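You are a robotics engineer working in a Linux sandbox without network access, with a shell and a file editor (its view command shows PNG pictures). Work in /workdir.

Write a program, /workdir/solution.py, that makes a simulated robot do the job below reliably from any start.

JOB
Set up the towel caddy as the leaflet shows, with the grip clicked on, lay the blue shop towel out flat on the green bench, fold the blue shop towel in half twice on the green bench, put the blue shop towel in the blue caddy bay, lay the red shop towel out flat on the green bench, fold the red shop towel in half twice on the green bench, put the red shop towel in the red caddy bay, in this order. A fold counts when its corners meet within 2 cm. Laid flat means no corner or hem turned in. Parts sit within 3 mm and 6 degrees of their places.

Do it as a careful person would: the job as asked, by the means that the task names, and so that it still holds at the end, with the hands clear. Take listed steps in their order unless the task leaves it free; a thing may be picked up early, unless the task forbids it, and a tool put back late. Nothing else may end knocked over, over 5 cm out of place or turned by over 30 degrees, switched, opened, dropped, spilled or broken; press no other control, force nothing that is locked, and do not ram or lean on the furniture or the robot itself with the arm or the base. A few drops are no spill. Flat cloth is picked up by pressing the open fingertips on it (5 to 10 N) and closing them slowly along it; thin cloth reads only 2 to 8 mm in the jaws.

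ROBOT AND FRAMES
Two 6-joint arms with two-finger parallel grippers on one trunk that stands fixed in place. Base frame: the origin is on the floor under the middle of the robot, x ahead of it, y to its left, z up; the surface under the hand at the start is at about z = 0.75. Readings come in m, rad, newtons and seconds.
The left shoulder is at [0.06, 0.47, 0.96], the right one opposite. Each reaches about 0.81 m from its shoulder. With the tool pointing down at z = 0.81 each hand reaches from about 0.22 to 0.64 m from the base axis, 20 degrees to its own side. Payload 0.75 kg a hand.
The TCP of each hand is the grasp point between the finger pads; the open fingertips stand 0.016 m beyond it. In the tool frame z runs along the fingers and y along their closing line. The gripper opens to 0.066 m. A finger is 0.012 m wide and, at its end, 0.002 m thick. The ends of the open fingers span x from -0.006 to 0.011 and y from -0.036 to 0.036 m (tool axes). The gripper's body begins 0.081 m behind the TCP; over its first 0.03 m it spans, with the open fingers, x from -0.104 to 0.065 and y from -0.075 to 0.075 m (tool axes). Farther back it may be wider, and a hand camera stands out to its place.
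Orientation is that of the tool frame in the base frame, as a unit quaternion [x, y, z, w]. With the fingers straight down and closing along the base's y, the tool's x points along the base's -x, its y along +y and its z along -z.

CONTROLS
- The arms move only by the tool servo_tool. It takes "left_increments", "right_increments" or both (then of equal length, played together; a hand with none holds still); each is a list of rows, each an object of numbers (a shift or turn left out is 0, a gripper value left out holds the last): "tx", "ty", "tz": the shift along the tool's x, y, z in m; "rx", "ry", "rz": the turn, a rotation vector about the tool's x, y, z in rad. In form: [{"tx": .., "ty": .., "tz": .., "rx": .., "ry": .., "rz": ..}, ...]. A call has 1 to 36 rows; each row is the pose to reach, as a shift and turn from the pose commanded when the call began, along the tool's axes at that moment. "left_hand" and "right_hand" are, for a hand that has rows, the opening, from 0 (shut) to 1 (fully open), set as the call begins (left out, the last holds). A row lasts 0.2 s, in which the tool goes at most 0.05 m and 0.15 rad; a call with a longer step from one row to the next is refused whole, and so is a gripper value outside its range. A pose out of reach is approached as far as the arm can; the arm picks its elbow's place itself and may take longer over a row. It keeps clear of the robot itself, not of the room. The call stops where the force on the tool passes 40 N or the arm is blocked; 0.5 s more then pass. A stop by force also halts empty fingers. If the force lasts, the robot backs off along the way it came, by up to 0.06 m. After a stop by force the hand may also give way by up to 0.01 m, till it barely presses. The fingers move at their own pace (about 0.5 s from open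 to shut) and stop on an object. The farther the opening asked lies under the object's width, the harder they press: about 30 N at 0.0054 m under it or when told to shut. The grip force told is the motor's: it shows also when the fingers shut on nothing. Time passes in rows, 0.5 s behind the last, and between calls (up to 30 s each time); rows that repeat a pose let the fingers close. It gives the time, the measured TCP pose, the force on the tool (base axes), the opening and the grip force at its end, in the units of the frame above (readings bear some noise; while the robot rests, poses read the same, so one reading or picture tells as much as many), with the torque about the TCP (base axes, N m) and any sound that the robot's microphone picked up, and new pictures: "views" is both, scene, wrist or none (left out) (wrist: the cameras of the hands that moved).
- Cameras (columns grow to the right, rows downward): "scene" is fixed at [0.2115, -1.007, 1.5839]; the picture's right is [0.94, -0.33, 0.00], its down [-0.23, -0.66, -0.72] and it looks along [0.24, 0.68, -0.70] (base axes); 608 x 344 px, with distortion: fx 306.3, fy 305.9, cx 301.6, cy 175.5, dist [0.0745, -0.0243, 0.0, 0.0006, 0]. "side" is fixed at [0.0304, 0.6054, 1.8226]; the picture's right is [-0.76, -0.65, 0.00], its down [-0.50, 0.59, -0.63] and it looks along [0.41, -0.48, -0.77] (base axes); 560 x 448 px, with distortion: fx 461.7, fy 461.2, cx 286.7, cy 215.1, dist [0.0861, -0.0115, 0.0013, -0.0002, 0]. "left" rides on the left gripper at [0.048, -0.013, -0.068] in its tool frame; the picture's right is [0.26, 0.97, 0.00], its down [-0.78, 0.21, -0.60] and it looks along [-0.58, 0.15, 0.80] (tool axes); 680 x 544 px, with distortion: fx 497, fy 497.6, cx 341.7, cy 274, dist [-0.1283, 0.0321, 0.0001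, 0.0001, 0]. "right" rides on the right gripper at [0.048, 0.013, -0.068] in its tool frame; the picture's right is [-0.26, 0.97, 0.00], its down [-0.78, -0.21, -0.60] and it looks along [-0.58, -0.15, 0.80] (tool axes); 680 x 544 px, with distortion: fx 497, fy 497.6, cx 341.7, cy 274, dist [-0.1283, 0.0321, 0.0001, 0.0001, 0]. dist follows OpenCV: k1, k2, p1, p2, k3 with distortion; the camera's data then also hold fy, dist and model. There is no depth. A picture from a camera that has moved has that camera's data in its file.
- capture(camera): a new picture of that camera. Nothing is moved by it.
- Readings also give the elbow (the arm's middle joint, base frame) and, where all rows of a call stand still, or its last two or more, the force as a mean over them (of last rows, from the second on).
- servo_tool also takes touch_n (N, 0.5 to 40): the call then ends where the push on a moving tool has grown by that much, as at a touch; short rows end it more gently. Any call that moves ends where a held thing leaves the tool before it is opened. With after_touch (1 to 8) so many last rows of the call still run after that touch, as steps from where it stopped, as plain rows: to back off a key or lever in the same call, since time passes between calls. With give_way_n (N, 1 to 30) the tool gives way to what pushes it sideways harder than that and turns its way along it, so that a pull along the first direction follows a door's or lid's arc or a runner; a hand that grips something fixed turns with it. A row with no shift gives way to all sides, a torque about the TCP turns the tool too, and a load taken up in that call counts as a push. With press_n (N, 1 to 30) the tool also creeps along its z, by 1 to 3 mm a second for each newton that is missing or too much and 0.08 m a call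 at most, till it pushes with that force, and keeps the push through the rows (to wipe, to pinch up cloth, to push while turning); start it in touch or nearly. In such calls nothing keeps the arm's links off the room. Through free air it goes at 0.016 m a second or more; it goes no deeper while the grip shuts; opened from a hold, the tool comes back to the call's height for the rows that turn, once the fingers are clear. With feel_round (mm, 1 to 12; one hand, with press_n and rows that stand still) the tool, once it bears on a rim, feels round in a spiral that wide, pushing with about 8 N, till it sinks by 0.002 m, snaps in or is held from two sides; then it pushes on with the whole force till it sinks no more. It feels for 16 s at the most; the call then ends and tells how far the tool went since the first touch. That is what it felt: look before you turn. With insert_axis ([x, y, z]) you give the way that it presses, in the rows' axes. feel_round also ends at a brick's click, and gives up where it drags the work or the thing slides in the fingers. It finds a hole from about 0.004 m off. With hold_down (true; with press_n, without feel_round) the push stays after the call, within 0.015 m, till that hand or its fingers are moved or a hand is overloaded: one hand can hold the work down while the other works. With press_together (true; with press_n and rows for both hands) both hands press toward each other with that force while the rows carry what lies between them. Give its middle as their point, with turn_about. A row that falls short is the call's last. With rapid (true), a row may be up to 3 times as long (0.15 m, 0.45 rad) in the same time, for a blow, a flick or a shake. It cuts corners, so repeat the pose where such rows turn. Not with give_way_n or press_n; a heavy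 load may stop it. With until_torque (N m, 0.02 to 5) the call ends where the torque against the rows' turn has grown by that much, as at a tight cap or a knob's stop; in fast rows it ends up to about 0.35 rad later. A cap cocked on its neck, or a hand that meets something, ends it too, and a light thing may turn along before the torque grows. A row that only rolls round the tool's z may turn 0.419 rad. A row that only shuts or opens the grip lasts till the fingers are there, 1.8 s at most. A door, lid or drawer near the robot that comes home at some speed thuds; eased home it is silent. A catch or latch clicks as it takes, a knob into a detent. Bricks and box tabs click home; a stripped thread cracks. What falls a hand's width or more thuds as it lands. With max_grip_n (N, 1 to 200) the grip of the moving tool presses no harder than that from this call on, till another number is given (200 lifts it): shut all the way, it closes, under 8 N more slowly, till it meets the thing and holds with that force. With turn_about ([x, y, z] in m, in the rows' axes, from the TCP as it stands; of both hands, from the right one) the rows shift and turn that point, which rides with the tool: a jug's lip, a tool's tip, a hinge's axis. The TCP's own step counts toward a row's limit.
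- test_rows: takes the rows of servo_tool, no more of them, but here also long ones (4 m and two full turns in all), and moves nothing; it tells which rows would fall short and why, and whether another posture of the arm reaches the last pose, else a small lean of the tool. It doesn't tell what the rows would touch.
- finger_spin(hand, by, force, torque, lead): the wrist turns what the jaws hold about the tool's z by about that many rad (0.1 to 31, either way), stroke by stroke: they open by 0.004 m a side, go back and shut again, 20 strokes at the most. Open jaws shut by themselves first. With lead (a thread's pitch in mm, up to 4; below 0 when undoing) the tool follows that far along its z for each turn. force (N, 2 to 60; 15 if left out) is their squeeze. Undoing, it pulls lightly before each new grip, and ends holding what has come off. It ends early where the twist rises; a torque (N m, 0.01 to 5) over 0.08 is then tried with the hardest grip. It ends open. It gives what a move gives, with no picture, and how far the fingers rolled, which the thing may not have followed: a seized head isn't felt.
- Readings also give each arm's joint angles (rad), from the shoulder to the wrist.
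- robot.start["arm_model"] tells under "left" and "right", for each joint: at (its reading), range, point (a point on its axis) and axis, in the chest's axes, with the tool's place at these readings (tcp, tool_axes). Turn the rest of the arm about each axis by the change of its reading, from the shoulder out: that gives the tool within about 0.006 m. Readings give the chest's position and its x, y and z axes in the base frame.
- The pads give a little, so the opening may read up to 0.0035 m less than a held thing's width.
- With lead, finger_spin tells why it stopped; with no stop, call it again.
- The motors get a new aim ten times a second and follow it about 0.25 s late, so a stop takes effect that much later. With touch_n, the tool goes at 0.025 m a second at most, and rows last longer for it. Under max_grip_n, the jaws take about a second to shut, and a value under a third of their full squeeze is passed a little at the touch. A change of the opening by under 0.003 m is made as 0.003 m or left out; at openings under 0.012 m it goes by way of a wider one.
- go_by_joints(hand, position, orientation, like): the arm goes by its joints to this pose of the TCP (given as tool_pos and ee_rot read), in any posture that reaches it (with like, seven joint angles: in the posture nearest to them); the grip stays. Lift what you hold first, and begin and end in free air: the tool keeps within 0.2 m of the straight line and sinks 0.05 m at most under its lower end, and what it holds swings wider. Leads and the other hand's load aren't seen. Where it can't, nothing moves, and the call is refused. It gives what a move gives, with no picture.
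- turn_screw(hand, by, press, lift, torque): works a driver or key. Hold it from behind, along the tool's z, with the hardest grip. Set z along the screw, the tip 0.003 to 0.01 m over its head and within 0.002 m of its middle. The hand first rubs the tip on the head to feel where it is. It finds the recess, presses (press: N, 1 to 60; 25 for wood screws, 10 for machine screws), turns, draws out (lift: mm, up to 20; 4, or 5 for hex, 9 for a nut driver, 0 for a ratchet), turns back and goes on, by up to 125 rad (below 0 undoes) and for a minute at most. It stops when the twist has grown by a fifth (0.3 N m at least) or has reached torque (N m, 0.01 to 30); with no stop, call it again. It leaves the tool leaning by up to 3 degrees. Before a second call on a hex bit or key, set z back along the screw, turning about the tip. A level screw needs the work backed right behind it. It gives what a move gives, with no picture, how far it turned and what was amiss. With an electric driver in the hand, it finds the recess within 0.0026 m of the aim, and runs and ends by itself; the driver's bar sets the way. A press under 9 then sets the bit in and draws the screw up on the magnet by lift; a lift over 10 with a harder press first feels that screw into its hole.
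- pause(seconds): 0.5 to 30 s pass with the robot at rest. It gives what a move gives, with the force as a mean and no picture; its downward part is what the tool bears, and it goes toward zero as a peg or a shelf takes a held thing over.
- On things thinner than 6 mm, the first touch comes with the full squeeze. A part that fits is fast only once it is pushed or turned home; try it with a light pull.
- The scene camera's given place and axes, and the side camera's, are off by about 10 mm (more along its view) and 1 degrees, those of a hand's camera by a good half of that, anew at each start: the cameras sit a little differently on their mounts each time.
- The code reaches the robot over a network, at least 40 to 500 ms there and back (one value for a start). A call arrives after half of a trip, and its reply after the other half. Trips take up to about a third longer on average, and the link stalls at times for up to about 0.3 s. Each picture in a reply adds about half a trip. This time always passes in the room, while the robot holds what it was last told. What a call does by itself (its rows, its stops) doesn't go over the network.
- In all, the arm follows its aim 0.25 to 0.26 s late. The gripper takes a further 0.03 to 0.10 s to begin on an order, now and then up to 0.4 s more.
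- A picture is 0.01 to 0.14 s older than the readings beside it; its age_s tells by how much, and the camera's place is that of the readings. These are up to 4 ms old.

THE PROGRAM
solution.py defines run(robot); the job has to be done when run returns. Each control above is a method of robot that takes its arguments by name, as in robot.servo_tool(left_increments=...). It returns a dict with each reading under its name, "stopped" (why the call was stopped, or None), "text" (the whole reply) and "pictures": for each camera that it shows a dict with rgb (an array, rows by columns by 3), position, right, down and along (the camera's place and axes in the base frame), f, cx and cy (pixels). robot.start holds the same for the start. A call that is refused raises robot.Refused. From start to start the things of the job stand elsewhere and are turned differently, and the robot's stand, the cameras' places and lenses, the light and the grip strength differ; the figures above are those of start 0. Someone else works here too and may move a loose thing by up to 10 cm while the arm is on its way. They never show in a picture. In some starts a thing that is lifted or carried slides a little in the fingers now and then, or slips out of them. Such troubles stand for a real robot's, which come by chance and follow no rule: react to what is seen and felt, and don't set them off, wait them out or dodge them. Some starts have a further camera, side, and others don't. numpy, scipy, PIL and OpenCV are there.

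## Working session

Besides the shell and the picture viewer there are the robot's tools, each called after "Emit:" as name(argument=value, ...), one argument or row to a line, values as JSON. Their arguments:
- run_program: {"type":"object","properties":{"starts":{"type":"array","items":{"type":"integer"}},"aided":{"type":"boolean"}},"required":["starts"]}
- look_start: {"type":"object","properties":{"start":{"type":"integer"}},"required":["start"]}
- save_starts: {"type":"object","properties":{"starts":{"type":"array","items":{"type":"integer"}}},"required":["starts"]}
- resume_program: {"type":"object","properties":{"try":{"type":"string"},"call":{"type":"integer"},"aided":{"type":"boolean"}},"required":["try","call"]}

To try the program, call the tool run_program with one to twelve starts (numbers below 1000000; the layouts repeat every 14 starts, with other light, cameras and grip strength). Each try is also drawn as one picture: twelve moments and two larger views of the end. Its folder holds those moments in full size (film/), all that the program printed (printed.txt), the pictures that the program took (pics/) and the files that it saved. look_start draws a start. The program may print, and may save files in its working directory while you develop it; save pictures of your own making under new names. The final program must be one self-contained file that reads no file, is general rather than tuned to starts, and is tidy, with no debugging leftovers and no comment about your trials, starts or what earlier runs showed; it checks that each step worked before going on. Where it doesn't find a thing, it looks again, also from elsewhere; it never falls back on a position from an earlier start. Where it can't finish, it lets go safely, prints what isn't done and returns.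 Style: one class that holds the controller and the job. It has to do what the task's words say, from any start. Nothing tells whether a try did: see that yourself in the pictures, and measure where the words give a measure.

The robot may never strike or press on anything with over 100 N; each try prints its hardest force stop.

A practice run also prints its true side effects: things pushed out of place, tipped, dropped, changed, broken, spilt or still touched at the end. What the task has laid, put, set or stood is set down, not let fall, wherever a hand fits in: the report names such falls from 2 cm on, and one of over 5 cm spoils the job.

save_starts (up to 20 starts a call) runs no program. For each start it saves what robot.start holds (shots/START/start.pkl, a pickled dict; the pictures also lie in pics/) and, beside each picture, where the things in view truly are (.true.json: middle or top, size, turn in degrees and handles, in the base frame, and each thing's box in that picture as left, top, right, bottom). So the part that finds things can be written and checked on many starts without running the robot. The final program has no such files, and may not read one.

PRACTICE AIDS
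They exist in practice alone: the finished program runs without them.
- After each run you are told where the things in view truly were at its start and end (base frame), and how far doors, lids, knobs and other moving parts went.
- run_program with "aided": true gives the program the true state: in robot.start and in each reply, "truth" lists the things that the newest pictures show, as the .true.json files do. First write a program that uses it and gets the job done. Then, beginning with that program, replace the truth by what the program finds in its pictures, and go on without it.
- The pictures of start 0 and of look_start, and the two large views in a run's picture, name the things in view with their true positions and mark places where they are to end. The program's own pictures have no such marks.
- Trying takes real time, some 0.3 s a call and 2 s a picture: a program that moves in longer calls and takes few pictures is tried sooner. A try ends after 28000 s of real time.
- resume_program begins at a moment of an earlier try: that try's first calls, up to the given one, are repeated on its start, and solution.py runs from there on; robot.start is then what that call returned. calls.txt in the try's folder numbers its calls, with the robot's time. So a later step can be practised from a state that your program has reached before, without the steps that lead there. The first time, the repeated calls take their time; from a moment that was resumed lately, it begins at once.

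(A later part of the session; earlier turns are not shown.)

```bash
cd /workdir; for s in 44 45 46 48; do echo == $s; awk -F'[][ ]' '$2>=100 && $2<=135' runs/055_start$s/log.txt | grep -E "SEEN|pairs|pinched|MISS|hanging" | sed -e 's/sides.*doubt/doubt/' | cut -c1-210 | head -7; done; ls runs/055_start46/o_*.png | tr '\n' ' '; grep -n "def draw_towel" -A22 devrun.py
```

```text
== 44
[105 180s] SEEN red area 0.378 doubt [0.6, 0.7, 1.9, 2.4, 2.7] TRUE [[[324, -99, 1], [363, -78, 1], [555, 26, 10], [395, 110, 1]], 0.38, 0.794, 'maxd', 263]
[105 180s] pairs [[2.4, [0.393, 0.108], [0.324, -0.0973]], [4.1, [0.393, 0.108], [0.553, 0.0294]], [4.4, [0.354, 0.0785], [0.324, -0.0973]]]
[113 191s] pinched [[[0.462, 0.702, 1.7], 0.0, 0.25], [[0.00981, -1.3, 1.2], 0.0016, 0.25]]
[126 210s] SEEN red area 0.375 doubt [0.3, 1.4, 2.4, 2.6, 2.7] TRUE [[[323, -97, 1], [363, -77, 4], [558, 21, 10], [414, 107, 1]], 0.38, 0.794, 'maxd', 263]
[126 210s] pairs [[3.0, [0.413, 0.105], [0.321, -0.0921]], [3.9, [0.413, 0.105], [0.556, 0.0242]], [4.2, [0.413, 0.105], [0.499, -0.0585]]]
[134 223s] pinched [[[0.29, 1.1, 1.2], 0.0, 0.3], [[2.1, -1.8, 1.5], 0.0019, 0.3]]
== 45
[105 177s] SEEN red area 0.377 doubt [0.2, 0.8, 1.7, 2.1, 2.2] TRUE [[[318, -97, 1], [355, -78, 1], [546, 29, 10], [382, 109, 1]], 0.38, 0.794, 'maxd', 261]
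[105 177s] pairs [[2.2, [0.384, 0.111], [0.322, -0.0926]], [2.9, [0.384, 0.111], [0.549, 0.035]], [3.8, [0.384, 0.111], [0.499, -0.0493]]]
[113 189s] pinched [[[-0.0767, 1.6, -1.3], 0.0019, 0.3], [[2.0, -2.0, 0.316], 0.0019, 0.3]]
[121 200s] hanging 126.0 [0.0015, 0.0018]
[134 223s] SEEN red area 0.95 doubt [0.8, 0.8, 1.0, 2.2, 2.9] TRUE [[[222, -140, 20], [481, -162, 7], [523, 94, 10], [253, 122, 5]], 0.95, 0.773, 'maxd', 381]
== 46
[105 179s] SEEN red area 0.382 doubt [0.8, 0.8, 1.7, 2.2, 2.6] TRUE [[[322, -96, 1], [360, -77, 1], [550, 32, 12], [390, 115, 1]], 0.38, 0.793, 'maxd', 262]
[105 179s] pairs [[2.6, [0.394, 0.11], [0.326, -0.0972]], [4.4, [0.353, 0.0813], [0.326, -0.0972]], [4.4, [0.394, 0.11], [0.552, 0.0239]]]
[113 195s] pinched [[[-0.889, 0.0646, -0.384], 0.0069, 0.25], [[1.3, -2.3, 0.344], 0.0018, 0.25]]
[114 197s] MISS stopped in row 5 (left hand): the held thing left the tool; the commanded pose is now the measured one {'left': [-59.0, 7.0, -121.0], 'right': [-108.0, 20.0, -124.0]}
[123 208s] hanging 126.0 [0.0, 0.0018]
== 48
[105 164s] SEEN red area 0.37 doubt [0.2, 1.2, 1.9, 2.2, 2.4] TRUE [[[280, -12, 1], [322, -24, 1], [532, -79, 10], [467, 93, 1]], 0.38, 0.794, 'maxd', 261]
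[105 164s] pairs [[2.7, [0.472, 0.0938], [0.288, -0.011]], [2.9, [0.472, 0.0938], [0.536, -0.0807]], [4.0, [0.472, 0.0938], [0.436, -0.102]]]
[113 180s] pinched [[[0.0684, 0.36, -1.3], 0.007, 0.25], [[3.8, -2.4, 0.483], 0.0019, 0.3]]
[114 182s] MISS stopped in row 6 (left hand): the held thing left the tool; the commanded pose is now the measured one {'left': [-9.0, 3.0, -138.0], 'right': [-160.0, 90.0, -139.0]}
[124 194s] hanging 126.0 [0.0, 0.0019]
runs/055_start46/o_045.png runs/055_start46/o_061.png runs/055_start46/o_073.png runs/055_start46/o_087.png runs/055_start46/o_105.png runs/055_start46/o_144.png runs/055_start46/o_159.png runs/055_start46/o_182.png runs/055_start46/o_200.png runs/055_start46/o_224.png runs/055_start46/o_240.png 222:def draw_towel(s,towel,views,t=None,half=.2):
223-    c=towel.centre; step=half/200; im=ortho(views[::-1],c,half,step); im=np.clip(im*1.25,0,255).astype(np.uint8)
224-    uv=lambda p:(int(round((c[1]+half-p[1])/step-1)),int(round((c[0]+half-p[0])/step-1)))
225-    cols=cv2.applyColorMap(np.clip(towel.blur/7*255,0,255).astype(np.uint8)[:,None],cv2.COLORMAP_JET)[:,0]
226-    for p,q in list(zip(towel.outline,cols))[::5]: cv2.circle(im,uv(p),0,q.tolist(),-1)
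227-    for k in s.corners_of(towel)[:5]:
228-        if k.doubt<5: u=uv(k.point); cv2.putText(im,f'{k.doubt:.1f}',(u[0]+4,u[1]+14),0,.4,(255,255,255))
229-    for k,p in enumerate(t['own_corners'] if t else []):
230-        u=uv(p); cv2.circle(im,u,3,(0,255,255),1); cv2.putText(im,str(k),(u[0]+5,u[1]-3),0,0.35,(0,255,255))
231-    cv2.putText(im,f'{c[0]:.2f},{c[1]:.2f}'+(f' {t["lies_open"]}' if t else ''),(5,392),0,.4,(255,255,255))
232-    return im
233-def tc(s,c='blue',tag=''):
234-    s.robot.capture(camera='side' if 'side' in s.robot.start.get('pictures',{'side':1}) or True else 'scene'); t=s.true(c+' shop towel')
235-    s.log('TRUE',tag,t and ((np.array(t['own_corners'])*1000-[0,0,750]).round().astype(int),t['lies_open'],t['top_z'])); return t and np.array(t['own_corners'])
236-def iron(s,grips,inside=.036,reach=.058,tilt=-.03,force=3,steps=5,jump=False):
237-    def poses(w): return {h:s.hem_pose(g,inside-w/2,w/2*np.sin(abs(tilt)),tilt) for h,g in grips.items()}
238-    P=poses(.004)
239-    if jump:
240-        mid=np.mean([p[0] for p in P.values()],0)
241-        for h,p in P.items(): s.jump(h,(p[0]+.09*UP+.03*unit(p[0]-mid),p[1]))
242-    s.move({h:raised(p,.04) for h,p in P.items()},grip=dict.fromkeys(P,0.0))
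243-    s.touch_down(P,force)
244-    for w in np.linspace(.004,reach,steps+1)[1:]:
```

```bash
cd /workdir; ls; wc -l src/*; cat src/p0_head.py src/p1_init.py src/p2_motion.py
```

```text
__pycache__
an.py
an2.py
an3.py
an4.py
base.py
build.py
cal.pkl
cal2.pkl
dev.py
devrun.py
dry.py
dry2.py
exp1.py
exp2.py
exp3.py
exp4.py
fits.pkl
full.py
job.py
lf.sh
lg.sh
mont.py
p7_old.txt
p7_old2.txt
pairs.pkl
pics
pri.pkl
runs
seen.pkl
sh.py
shots
so.py
solution.py
src
ss.py
start0
sv.py
sw.py
t1.py
t10.py
t11.py
t12.py
t13.py
t14.py
t15.py
t16.py
t17.py
t18.py
t19.py
t2.py
t20.py
t21.py
t22.py
t23.py
t24.py
t25.py
t26.py
t27.py
t28.py
t29.py
t3.py
t30.py
t31.py
t32.py
t33.py
t34.py
t35.py
t4.py
t5.py
t6.py
t7.py
t8.py
t9.py
v
vis.py
  187 src/p0_head.py
   77 src/p1_init.py
  184 src/p2_motion.py
  199 src/p3_vision.py
  115 src/p4_calib.py
  306 src/p5_caddy.py
  121 src/p6_towel_vision.py
  480 src/p7_towel.py
 1669 total
"""Sets up the towel caddy, then flattens, folds and stows the two shop towels.

World coordinates are the robot's base frame. The caddy's frame has its origin on the bench
under the caddy's middle, u along the caddy toward the RED bay, v to the left and z up.
A pose is a pair (position, rotation matrix).
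"""
import itertools
from types import SimpleNamespace

import cv2
import numpy as np
from scipy import ndimage
from scipy.optimize import least_squares
from scipy.spatial.transform import Rotation

HANDS = ("left", "right")
UP = np.array([0.0, 0.0, 1.0])
BENCH_Z = 0.75
JAW = 0.066                      # full opening
FINGERTIP = np.array([0.0039, 0.0, 0.0155])
PAD = FINGERTIP - [0, 0, 0.006]  # where a held part pivots

# Arm: the six live joints among the seven readings, and how stiffly their motors hold (N m/rad).
JOINTS = [0, 1, 3, 4, 5, 6]
STIFFNESS = np.array([80.0, 135.0, 200.0, 30.0, 60.0, 12.0])
ROW_TIME, ROW_SHIFT, ROW_TURN, MAX_ROWS = 0.2, 0.049, 0.147, 36

# Where the hands wait, and their views of the caddy for calibration: the TCP's offset from the
# caddy's middle (m), then yaw, pitch and roll (degrees).
PARKED = {"left": (0.27, 0.40, 1.05), "right": (0.27, -0.45, 1.08)}
CADDY_VIEWS = {
    "right": [(0.04, -0.08, 0.21, 85, 12, 10), (0.01, -0.08, 0.22, 70, -5, 35), (-0.09, 0.12, 0.25, 70, -40, -35),
              (-0.18, 0.04, 0.19, 5, 35, 10), (-0.09, 0.23, 0.20, -30, 30, -35), (-0.01, 0.14, 0.19, -55, 0, -35),
              (0.06, -0.03, 0.34, -110, -40, -25), (-0.14, -0.01, 0.24, -105, -35, 40)],
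    "left": [(0.03, 0.48, 0.22, -120, 40, 35), (-0.10, 0.46, 0.38, -125, 10, 50), (-0.15, 0.33, 0.29, -120, -25, 40),
             (-0.01, 0.39, 0.19, -60, 40, -50), (-0.13, 0.27, 0.27, 0, -35, -50), (-0.13, 0.38, 0.24, 0, -10, -50)]}

# How far the joints' zeros, the camera's place and turn and the shoulder's place and tilt may be off.
CALIBRATION_SPREAD = [0.015] * 3 + [0.06, 0.04, 0.04] + [0.01] * 3 + [0.015] * 3 + [0.005, 0.005, 0.002] + [0.006] * 2

# The caddy, in its own frame.
CADDY_U, CADDY_V, RIM, FLOOR = 0.206, 0.101, 0.045, 0.006
LABELS = {"red": 0.094, "blue": -0.100}
SPARE_SLOT = (0.190, 0.0, FLOOR)

# Looks at the caddy: the place (u, v), the camera's distance and the hand's yaw and pitch (degrees).
SURVEYS = [[(0.10, 0, 0.30, 0, -5), (-0.04, 0, 0.30, 0, -50), (-0.10, 0, 0.28, 0, -28)],
           [(0.08, 0, 0.33, 90, -20), (-0.08, 0, 0.33, 90, -20), (0, 0, 0.33, -80, -20), (0.16, 0, 0.25, 0, -15)],
           [(0, 0, 0.36, 0, -30), (-0.1, 0.2, 0.33, 0, -25), (0.12, 0.2, 0.33, 0, -10), (-0.1, -0.17, 0.3, 0, -25),
            (0.1, -0.17, 0.3, 0, -10)]]
STANDING = [0.01, 0.01, 0.0002, 0.002, 0.002, 0.1]      # how far a standing part may be from a guess

# The parts, in the leaflet's order. Each is a plate across the caddy with its origin in the middle of
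# its foot: half of its outline (v, z), its thickness and how its edges are rounded. hold is the height
# of the fingertips on it and entry its height over the seat where it first meets the caddy. It goes in
# leaning toward +u or -u, so that one edge catches while it slides in from beside its place.
CLIP = dict(outline=[(0.025, 0), (0.025, 0.040)], thick=0.015, rounded=0.0005, hold=0.029, by_ends=True,
            entry=0.030, notch=0.008, feel=2, push=8)
DIVIDER = SimpleNamespace(
    name="divider", colour="brown", outline=[(0.094, 0), (0.094, 0.039), (0.045, 0.060), (0.030, 0.060), (0.030, 0.072)],
    thick=0.008, rounded=0.0, hold=0.050, by_ends=False, pitch=0.0, seat=(0, 0, FLOOR), pause=0.05, entry=0.039,
    notch=0.0, lean=0.26, beside=-0.0025, feel=4, push=4, view=(0.0, 0, 0.27, 0, 5))
GRIP = SimpleNamespace(
    name="grip", colour="grey", outline=[(0.042, 0), (0.042, 0.026)], thick=0.020, rounded=0.003, hold=0.010,
    by_ends=False, pitch=0.0, seat=(0, 0, 0.066), pause=0.0, entry=0.012, notch=0.0, lean=-0.26, beside=-0.003,
    feel=4, push=28, view=(0.02, 0, 0.27, 0, 5))
PARTS = [DIVIDER, GRIP,
         SimpleNamespace(name="red clip", colour="red", pitch=0.1, seat=(0.203, 0, 0.015), pause=-0.17, lean=-0.26,
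                         beside=-0.003, view=(0.15, 0, 0.22, 0, 0), **CLIP),
         SimpleNamespace(name="blue clip", colour="blue", pitch=-0.3, seat=(-0.203, 0, 0.015), pause=0.0, lean=0.26,
                         beside=0.003, view=(-0.15, 0, 0.22, 170, 0), **CLIP)]

# The towels: their side, and the middle of the place where they are laid out and folded.
SIDE = 0.276
WORK = np.array([0.405, -0.015, BENCH_Z])
TOWEL_PLACES = [(0.40, 0.25), WORK[:2], (0.62, 0.05), (0.62, 0.38), (0.28, 0.42), (0.40, -0.38)]
TOWEL_VIEWS = [("right", (0.3, -0.45)), ("left", (0.3, 0.45)), ("left", (-0.5, 0.0))]
INSET = 0.011                    # from a towel's side to the hand on its hem

# Ways of held cloth, along the direction in which it is laid. A hem: its run from the middle of the work
# place and its height. A towel that hangs from its middle, for each fold: run and height as shares of the
# hanging length. LEANS is how far the fingers trail there, so that both halves land alike.
LIFT = [(-0.075, 0.22), (-0.135, 0.31), (-0.17, 0.30)]
LAY = [(-0.17, 0.27), (-0.12, 0.25), (-0.06, 0.22), (0.0, 0.16), (0.055, 0.085), (0.095, 0.035), (0.135, 0.006)]
DRAPES = [[(0.0, 1.2), (0.16, 1.06), (0.56, 0.97), (0.97, 0.85), (1.33, 0.63), (1.69, 0.33), (1.97, 0.06)],
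          [(0.0, 1.27), (0.19, 1.12), (0.67, 1.01), (1.25, 0.87), (1.63, 0.65), (1.97, 0.35), (2.2, 0.07)]]
LEANS = np.array([0.8, 0.8, 0.8, 0.7, 0.5, 0.25, 0.1])
TUNE = SimpleNamespace(bites=(0.040, 0.066), insets=(0.020, 0.020), way=1, lean=1.0, shift=0.0,
                       scoop=0.054, tilt=0.05, force=4, release=0.6, steps=14, passes=3, redo=False, until=3,
                       tease=0.06, back=0.0, first=0.0, direct=True, spin=1.0)

# Where a folded towel waits beside the caddy (v), the way of its spine from there over the caddy's side
# into the bay (v, z), and the looks at the bays.
STAGE = 0.225
STOW = [(0.185, 0.03), (0.15, 0.058), (0.10, 0.064), (0.06, 0.058), (0.025, 0.042), (-0.003, 0.024), (-0.026, 0.013)]
BAY_VIEWS = {colour: [(u, 0, 0.33, 90, -35), (u, 0, 0.33, -135, -35)] for colour, u in LABELS.items()}


class JobError(Exception):
    """A step could not be finished."""


def turn(vector):
    """Rotation matrix of a rotation vector."""
    return cv2.Rodrigues(np.asarray(vector, float))[0]


def turn_of(matrix):
    """Rotation vector of a rotation matrix."""
    return Rotation.from_matrix(matrix).as_rotvec()


def unit(vector):
    vector = np.asarray(vector, float)
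    return vector / (np.linalg.norm(vector, axis=-1, keepdims=True) + 1e-12)


def wrap(angle):
    return (angle + np.pi) % (2 * np.pi) - np.pi


def heading(angle):
    return np.array([np.cos(angle), np.sin(angle), 0.0])


def bearing(vector):
    return float(np.arctan2(vector[1], vector[0]))


def at(point, height):
    """The point above the bench at this height."""
    return np.array([point[0], point[1], BENCH_Z + height])


def hand_down(yaw, pitch=0.0, roll=0.0):
    """Fingers down, the camera looking toward yaw; pitch leans them ahead, roll to the left."""
    return turn([0, 0, yaw]) @ turn([0, -pitch, 0]) @ turn([roll, 0, 0]) @ np.diag([-1.0, 1.0, -1.0])


def fingertips_at(point, rotation):
    """The tool's pose that puts the fingertips at the point."""
    return np.asarray(point, float) - rotation @ FINGERTIP, rotation


def fingertips_of(pose):
    return pose[0] + pose[1] @ FINGERTIP


def fingertips_over(point, rotation, height=0.0):
    """The tool's pose with the fingertips over the point and their lowest corner at this height."""
    return fingertips_at(at(point, height + 0.005 * abs(rotation[2, 0])), rotation)


def body_of(pose):
    """The corners of a box round the gripper's body."""
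    return pose[0] + np.array(list(itertools.product((-0.105, 0.07), (-0.075, 0.075), (-0.081, -0.14)))) @ pose[1].T


def placed(u=0.0, v=0.0, z=0.0):
    return np.array([u, v, z], float), np.eye(3)


def raised(pose, height):
    return pose[0] + height * UP, pose[1]


def compose(a, b):
    return a[0] + a[1] @ b[0], a[1] @ b[1]


def invert(a):
    return -a[1].T @ a[0], a[1].T


def blend(a, b, share):
    return a[0] + share * (b[0] - a[0]), turn(share * turn_of(b[1] @ a[1].T)) @ a[1]


def nudge(pose, step):
    """The pose shifted and turned in place by a six-vector in the outer frame."""
    return pose[0] + step[:3], turn(step[3:]) @ pose[1]


def gap(a, b):
    """The six-vector that nudges pose a into pose b."""
    return np.r_[b[0] - a[0], turn_of(b[1] @ a[1].T)]


def project(view, camera, points):
    """Pixels of points, for the view's lens at this camera pose."""
    local = (np.reshape(points, (-1, 3)) - camera[0]) @ camera[1]
    x, y = local[:, :2].T / np.maximum(local[:, 2], 1e-3)
    r2 = np.minimum(x * x + y * y, 2.0)
    k1, k2, p1, p2 = view.dist[:4]
    radial = 1 + k1 * r2 + k2 * r2 * r2
    bent = np.c_[x * radial + 2 * p1 * x * y + p2 * (r2 + 2 * x * x),
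                 y * radial + p1 * (r2 + 2 * y * y) + 2 * p2 * x * y]
    return bent * view.lens.diagonal()[:2] + view.lens[:2, 2]


def rays(view, pixels):
    """World directions of pixels."""
    flat = cv2.undistortPoints(np.reshape(pixels, (-1, 1, 2)).astype(float), view.lens, view.dist)[:, 0]
    return np.c_[flat, np.ones(len(flat))] @ view.camera[1].T


def on_level(view, pixels, height):
    """Where pixels lie if they are at this height over the bench."""
    way = rays(view, pixels)
    return view.camera[0] + way * ((BENCH_Z + height - view.camera[0][2]) / way[:, 2:])


def sample(image, pixels):
    """The values of an image or a mask at pixels (a two-dimensional array of them), zero outside."""
    pixels = pixels.astype(np.float32)
    values = cv2.remap(image, pixels[..., 0], pixels[..., 1], cv2.INTER_LINEAR, borderValue=0)
    return values / np.float32(255 if image.ndim == 2 else 1)


def grid(low, high, step, height=0.0):
    """Points over the bench: rows run along x, columns along y."""
    x, y = np.meshgrid(np.arange(low[0], high[0], step), np.arange(low[1], high[1], step), indexing="ij")
    return np.dstack([x, y, np.full_like(x, BENCH_Z + height)])


def pixels_of(view, points):
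    """The pixels of a grid of world points; those behind the camera lie far outside."""
    pixels = project(view, view.camera, points).reshape(*points.shape[:-1], 2)
    local = (points - view.camera[0]) @ view.camera[1]
    pixels[np.linalg.norm(local[..., :2], axis=-1) > 1.3 * local[..., 2]] = -100
    return pixels


def chroma(rgb, blur=0.8):
    """Log red/green, log blue/green and brightness."""
    image = cv2.GaussianBlur(rgb.astype(np.float32), (0, 0), blur) + 2
    return np.log(image[..., 0] / image[..., 1]), np.log(image[..., 2] / image[..., 1]), image.max(2)


def edge(start, end, outward, inside, outside, spacing=0.004):
    """A straight edge of a model, between two kinds of colour."""
    start, end = np.array(start, float), np.array(end, float)
    length = np.linalg.norm(end - start)
    along = np.linspace(0.0015, length - 0.0015, max(3, int(length / spacing)))
    return SimpleNamespace(points=start + along[:, None] * unit(end - start), tangent=unit(end - start),
                           outward=np.array(outward, float), inside=inside, outside=outside)


class TowelJob:
    """The controller of both arms and the job they do."""

    def __init__(self, robot):
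        self.robot = robot
        self.state = robot.start
        self.arms = {hand: self.make_arm(hand) for hand in HANDS}
        for hand, arm in self.arms.items():
            picture = robot.start["pictures"][hand]
            arm.command = arm.goal = self.read_pose(hand)
            arm.mount = arm.read_mount = compose(invert(arm.goal), self.read_camera(picture))
            arm.gains = self.white_balance(picture["rgb"])
        self.caddy = self.held = None
        self.laid = heading(0.0)         # toward the edge by which the towel was last laid down
        self.chance = np.random.default_rng(0)

    # ------------------------------------------------------------------ kinematics

    def make_arm(self, hand):
        start = self.robot.start
        model = start["arm_model"][hand]
        chest, axes = np.array(start["chest position"]), np.array(start["chest axes"]).T
        limits = np.array(model["range"])[JOINTS]
        tool = Rotation.from_matrix(axes @ np.array(model["tool_axes"]).T).as_matrix()
        return SimpleNamespace(
            home=np.array(model["at"])[JOINTS], low=limits[:, 0], high=limits[:, 1],
            points=chest + np.array(model["point"])[JOINTS] @ axes.T,
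            axes=unit(np.array(model["axis"])[JOINTS] @ axes.T),
            tool=(chest + axes @ np.array(model["tcp"]), tool),
            offset=np.zeros(6), base=(np.zeros(3), np.eye(3)), way=np.zeros(6), opening=1.0, lost=True)

    def forward(self, hand, q):
        """The tool's pose and Jacobian at these joint angles."""
        arm = self.arms[hand]
        (shift, rotation), axes, points = arm.base, [], []
        for axis, point, angle in zip(arm.axes, arm.points, q - arm.home):
            axes.append(rotation @ axis)
            points.append(rotation @ point + shift)
            rotation = rotation @ turn(axis * angle)
            shift = points[-1] - rotation @ point
        pose = compose((shift, rotation), arm.tool)
        axes = np.array(axes)
        return pose, np.vstack([np.cross(axes, pose[0] - np.array(points)).T, axes.T])

    def inverse(self, hand, pose, seed):
        """Joint angles near the seed for this pose, and how far they miss it."""
        q = np.array(seed, float)
        for _ in range(40):
            now, jacobian = self.forward(hand, q)
            miss = gap(now, pose)
            if np.abs(miss).max() < 1e-5:
                break
            step = np.linalg.solve(jacobian.T @ jacobian + 1e-5 * np.eye(6), jacobian.T @ miss)
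            q += step * min(1.0, 0.4 / np.abs(step).max())
        return q, np.abs(miss).max()

    def posture(self, hand, pose, margin=0.06):
        """Elbow-up joint angles for this pose, or None where it is not comfortably in reach."""
        arm = self.arms[hand]
        side = np.sign(arm.axes[0][2])
        wrist = pose[0] - 0.2 * pose[1][:, 2] - arm.points[1]
        if np.linalg.norm(wrist) > 0.6 - margin / 8:
            return None
        azimuth = bearing(wrist)
        roll = wrap(azimuth - bearing(turn([0, 0, -np.pi / 2]) @ pose[1][:, 1]))
        q, miss = self.inverse(hand, pose, [side * azimuth, 0.3, 1.6, 0.0, 1.3, side * roll])
        inside = (q > arm.low + margin).all() and (q < arm.high - margin).all()
        return q if miss < 1e-4 and inside and q[4] > 0.25 else None

    def read_pose(self, hand):
        rotation = Rotation.from_quat(self.state[hand + "_ee_rot"]).as_matrix()
        return compose(self.arms[hand].base, (np.array(self.state[hand + "_tool_pos"]), rotation))

    def joints(self, hand):
        """The true joint angles: the motors' readings plus their calibrated offsets."""
        seed = np.array(self.state[hand + "_joint angles"])[JOINTS]
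        return self.inverse(hand, self.read_pose(hand), seed)[0] + self.arms[hand].offset

    def pose(self, hand):
        return self.forward(hand, self.joints(hand))[0]

    def width(self, hand):
        return self.state[hand + "_gripper_width"]

    # ---------------------------------------------------------------------- motion

    @staticmethod
    def lag(q, way):
        """How far each joint rests from its command after moving that way (sag and friction)."""
        upper, fore, tool = np.sin([q[1] + 0.197, q[1] + q[2], q[1] + q[2] + q[4]])
        rising = [-2.8, -13.8 + 8.9 * upper + 13.5 * fore + 4.9 * tool, -1.0, -2.3, -4.6, -2.9]
        falling = [2.8, 9.5 + 26.4 * upper + 19.2 * fore + 5.1 * tool, 14.5, 2.3, 3.0, 2.9]
        return (np.array(rising) * (1 + way) + np.array(falling) * (1 - way)) / 2000

    def commands(self, hand, path, forces):
        """Poses to command so that the soft arm follows the path and pushes with the forces."""
        arm = self.arms[hand]
        q = anchor = self.joints(hand)
        way, poses = arm.way.copy(), []
        for pose, force in zip(path, forces):
            q, miss = self.inverse(hand, pose, q)
            if miss > 1e-3 or (q < arm.low).any() or (q > arm.high).any():
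                raise JobError(f"the {hand} hand cannot reach {np.round(pose[0], 2)}")
            moved = np.abs(q - anchor) > 0.0008
            way[moved], anchor = np.sign(q - anchor)[moved], np.where(moved, q, anchor)
            bend = self.forward(hand, q)[1][:3].T @ force / STIFFNESS
            poses.append(self.forward(hand, q - arm.offset - self.lag(q, way) + bend)[0])
        return poses, way

    def servo(self, commands, grip=None, **options):
        """Plays commanded poses, as many for each hand. Returns why it stopped early, if it did."""
        queue = [{hand: self.arms[hand].command for hand in commands}]
        for poses in zip(*commands.values()):
            last, row = queue[-1], dict(zip(commands, poses))
            steps = [gap(last[hand], row[hand]) for hand in commands]
            parts = int(max(max(np.linalg.norm(s[:3]) / ROW_SHIFT, np.linalg.norm(s[3:]) / ROW_TURN)
                            for s in steps) / (2.9 if options.get("rapid") else 1)) + 1
            queue += [{hand: blend(last[hand], row[hand], k / parts) for hand in commands}
                      for k in range(1, parts + 1)]
        for first in range(1, len(queue), MAX_ROWS):
            rows, call = queue[first:first + MAX_ROWS], dict(options)
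            for hand in commands:
                arm = self.arms[hand]
                shifts = [compose(invert(arm.command), row[hand]) for row in rows]
                call[hand + "_increments"] = [
                    dict(zip(("tx", "ty", "tz", "rx", "ry", "rz"), map(float, (*p, *turn_of(r)))))
                    for p, r in shifts]
                if grip and hand in grip:
                    call[hand + "_hand"] = arm.opening = float(np.clip(grip[hand], 0, 1))
            self.state = self.robot.servo_tool(**call)
            for hand in commands:
                self.arms[hand].command = rows[-1][hand]
            stopped = self.state["stopped"] or next(
                (news for news in ("out of reach", "commanded pose") if news in self.state["text"]), None)
            if stopped:
                for hand in commands:
                    self.arms[hand].lost = True
                return stopped
        return None

    def jump(self, hand, pose, q=None):
        """Goes by the joints through free air; this also makes the commanded pose known again."""
        arm = self.arms[hand]
        q = self.posture(hand, pose, 0.02) if q is None else q
        if q is None:
            raise JobError(f"the {hand} hand cannot reach {np.round(pose[0], 2)}")
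        way = q - self.joints(hand)
        way = np.sign(way) * (np.abs(way) > 0.003)
        motors = q - arm.offset - self.lag(q, way)
        command = self.forward(hand, motors)[0]
        position, rotation = compose(invert(arm.base), command)
        self.state = self.robot.go_by_joints(
            hand=hand, position=position.tolist(), orientation=Rotation.from_matrix(rotation).as_quat().tolist(),
            like=np.insert(motors, 2, 0.0).tolist())
        arm.command, arm.goal, arm.way, arm.lost = command, pose, way, False

    def try_jump(self, hand, pose):
        """Jumps to the pose if there is a way, and tells whether there was."""
        try:
            self.jump(hand, pose)
        except (JobError, self.robot.Refused):
            return False
        return True

    def follow(self, paths, grip=None, forces=None, **options):
        """Follows one pose a row with each hand. Returns why it stopped early, if it did."""
        commands = {}
        for hand, path in paths.items():
            arm = self.arms[hand]
            if arm.lost:
                self.jump(hand, self.pose(hand), self.joints(hand))
            push = (forces or {}).get(hand, np.zeros(3))
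            commands[hand], arm.way = self.commands(hand, path, np.broadcast_to(push, (len(path), 3)))
            arm.goal = path[-1]
        return self.servo(commands, grip, **options)

    def move(self, routes, speed=0.2, rest=0, **options):
        """Eases each hand through its waypoints (poses, or points at the same orientation)."""
        legs = {}
        for hand, route in routes.items():
            legs[hand] = [self.pose(hand)]
            facing = self.arms[hand].goal[1]
            for stop in route if isinstance(route, list) else [route]:
                facing = stop[1] if isinstance(stop, tuple) else facing
                legs[hand].append(stop if isinstance(stop, tuple) else (np.array(stop, float), facing))
        times = np.max([[max(np.linalg.norm(step[:3]) / speed, np.linalg.norm(step[3:]) / 0.62, 0.01)
                         for step in map(gap, leg[:-1], leg[1:])] for leg in legs.values()], axis=0)
        marks = np.r_[0, np.cumsum(times)]
        count = int(np.ceil(marks[-1] / ROW_TIME)) + 1
        pace = np.minimum(1, np.minimum(np.arange(count) + 0.6, np.arange(count, 0, -1) - 0.4))
        places = np.interp(np.cumsum(pace) / pace.sum() * marks[-1], marks, np.arange(len(marks)))
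        paths = {hand: [blend(leg[k], leg[k + 1], place - k)
                        for place in places for k in [min(int(place), len(leg) - 2)]] + [leg[-1]] * rest
                 for hand, leg in legs.items()}
        return self.follow(paths, **options)

    def hold(self, hands, rows=1, **options):
        """Keeps the commanded poses for some rows, as while the fingers move."""
        return self.servo({hand: [self.arms[hand].command] * rows for hand in hands}, **options)
```

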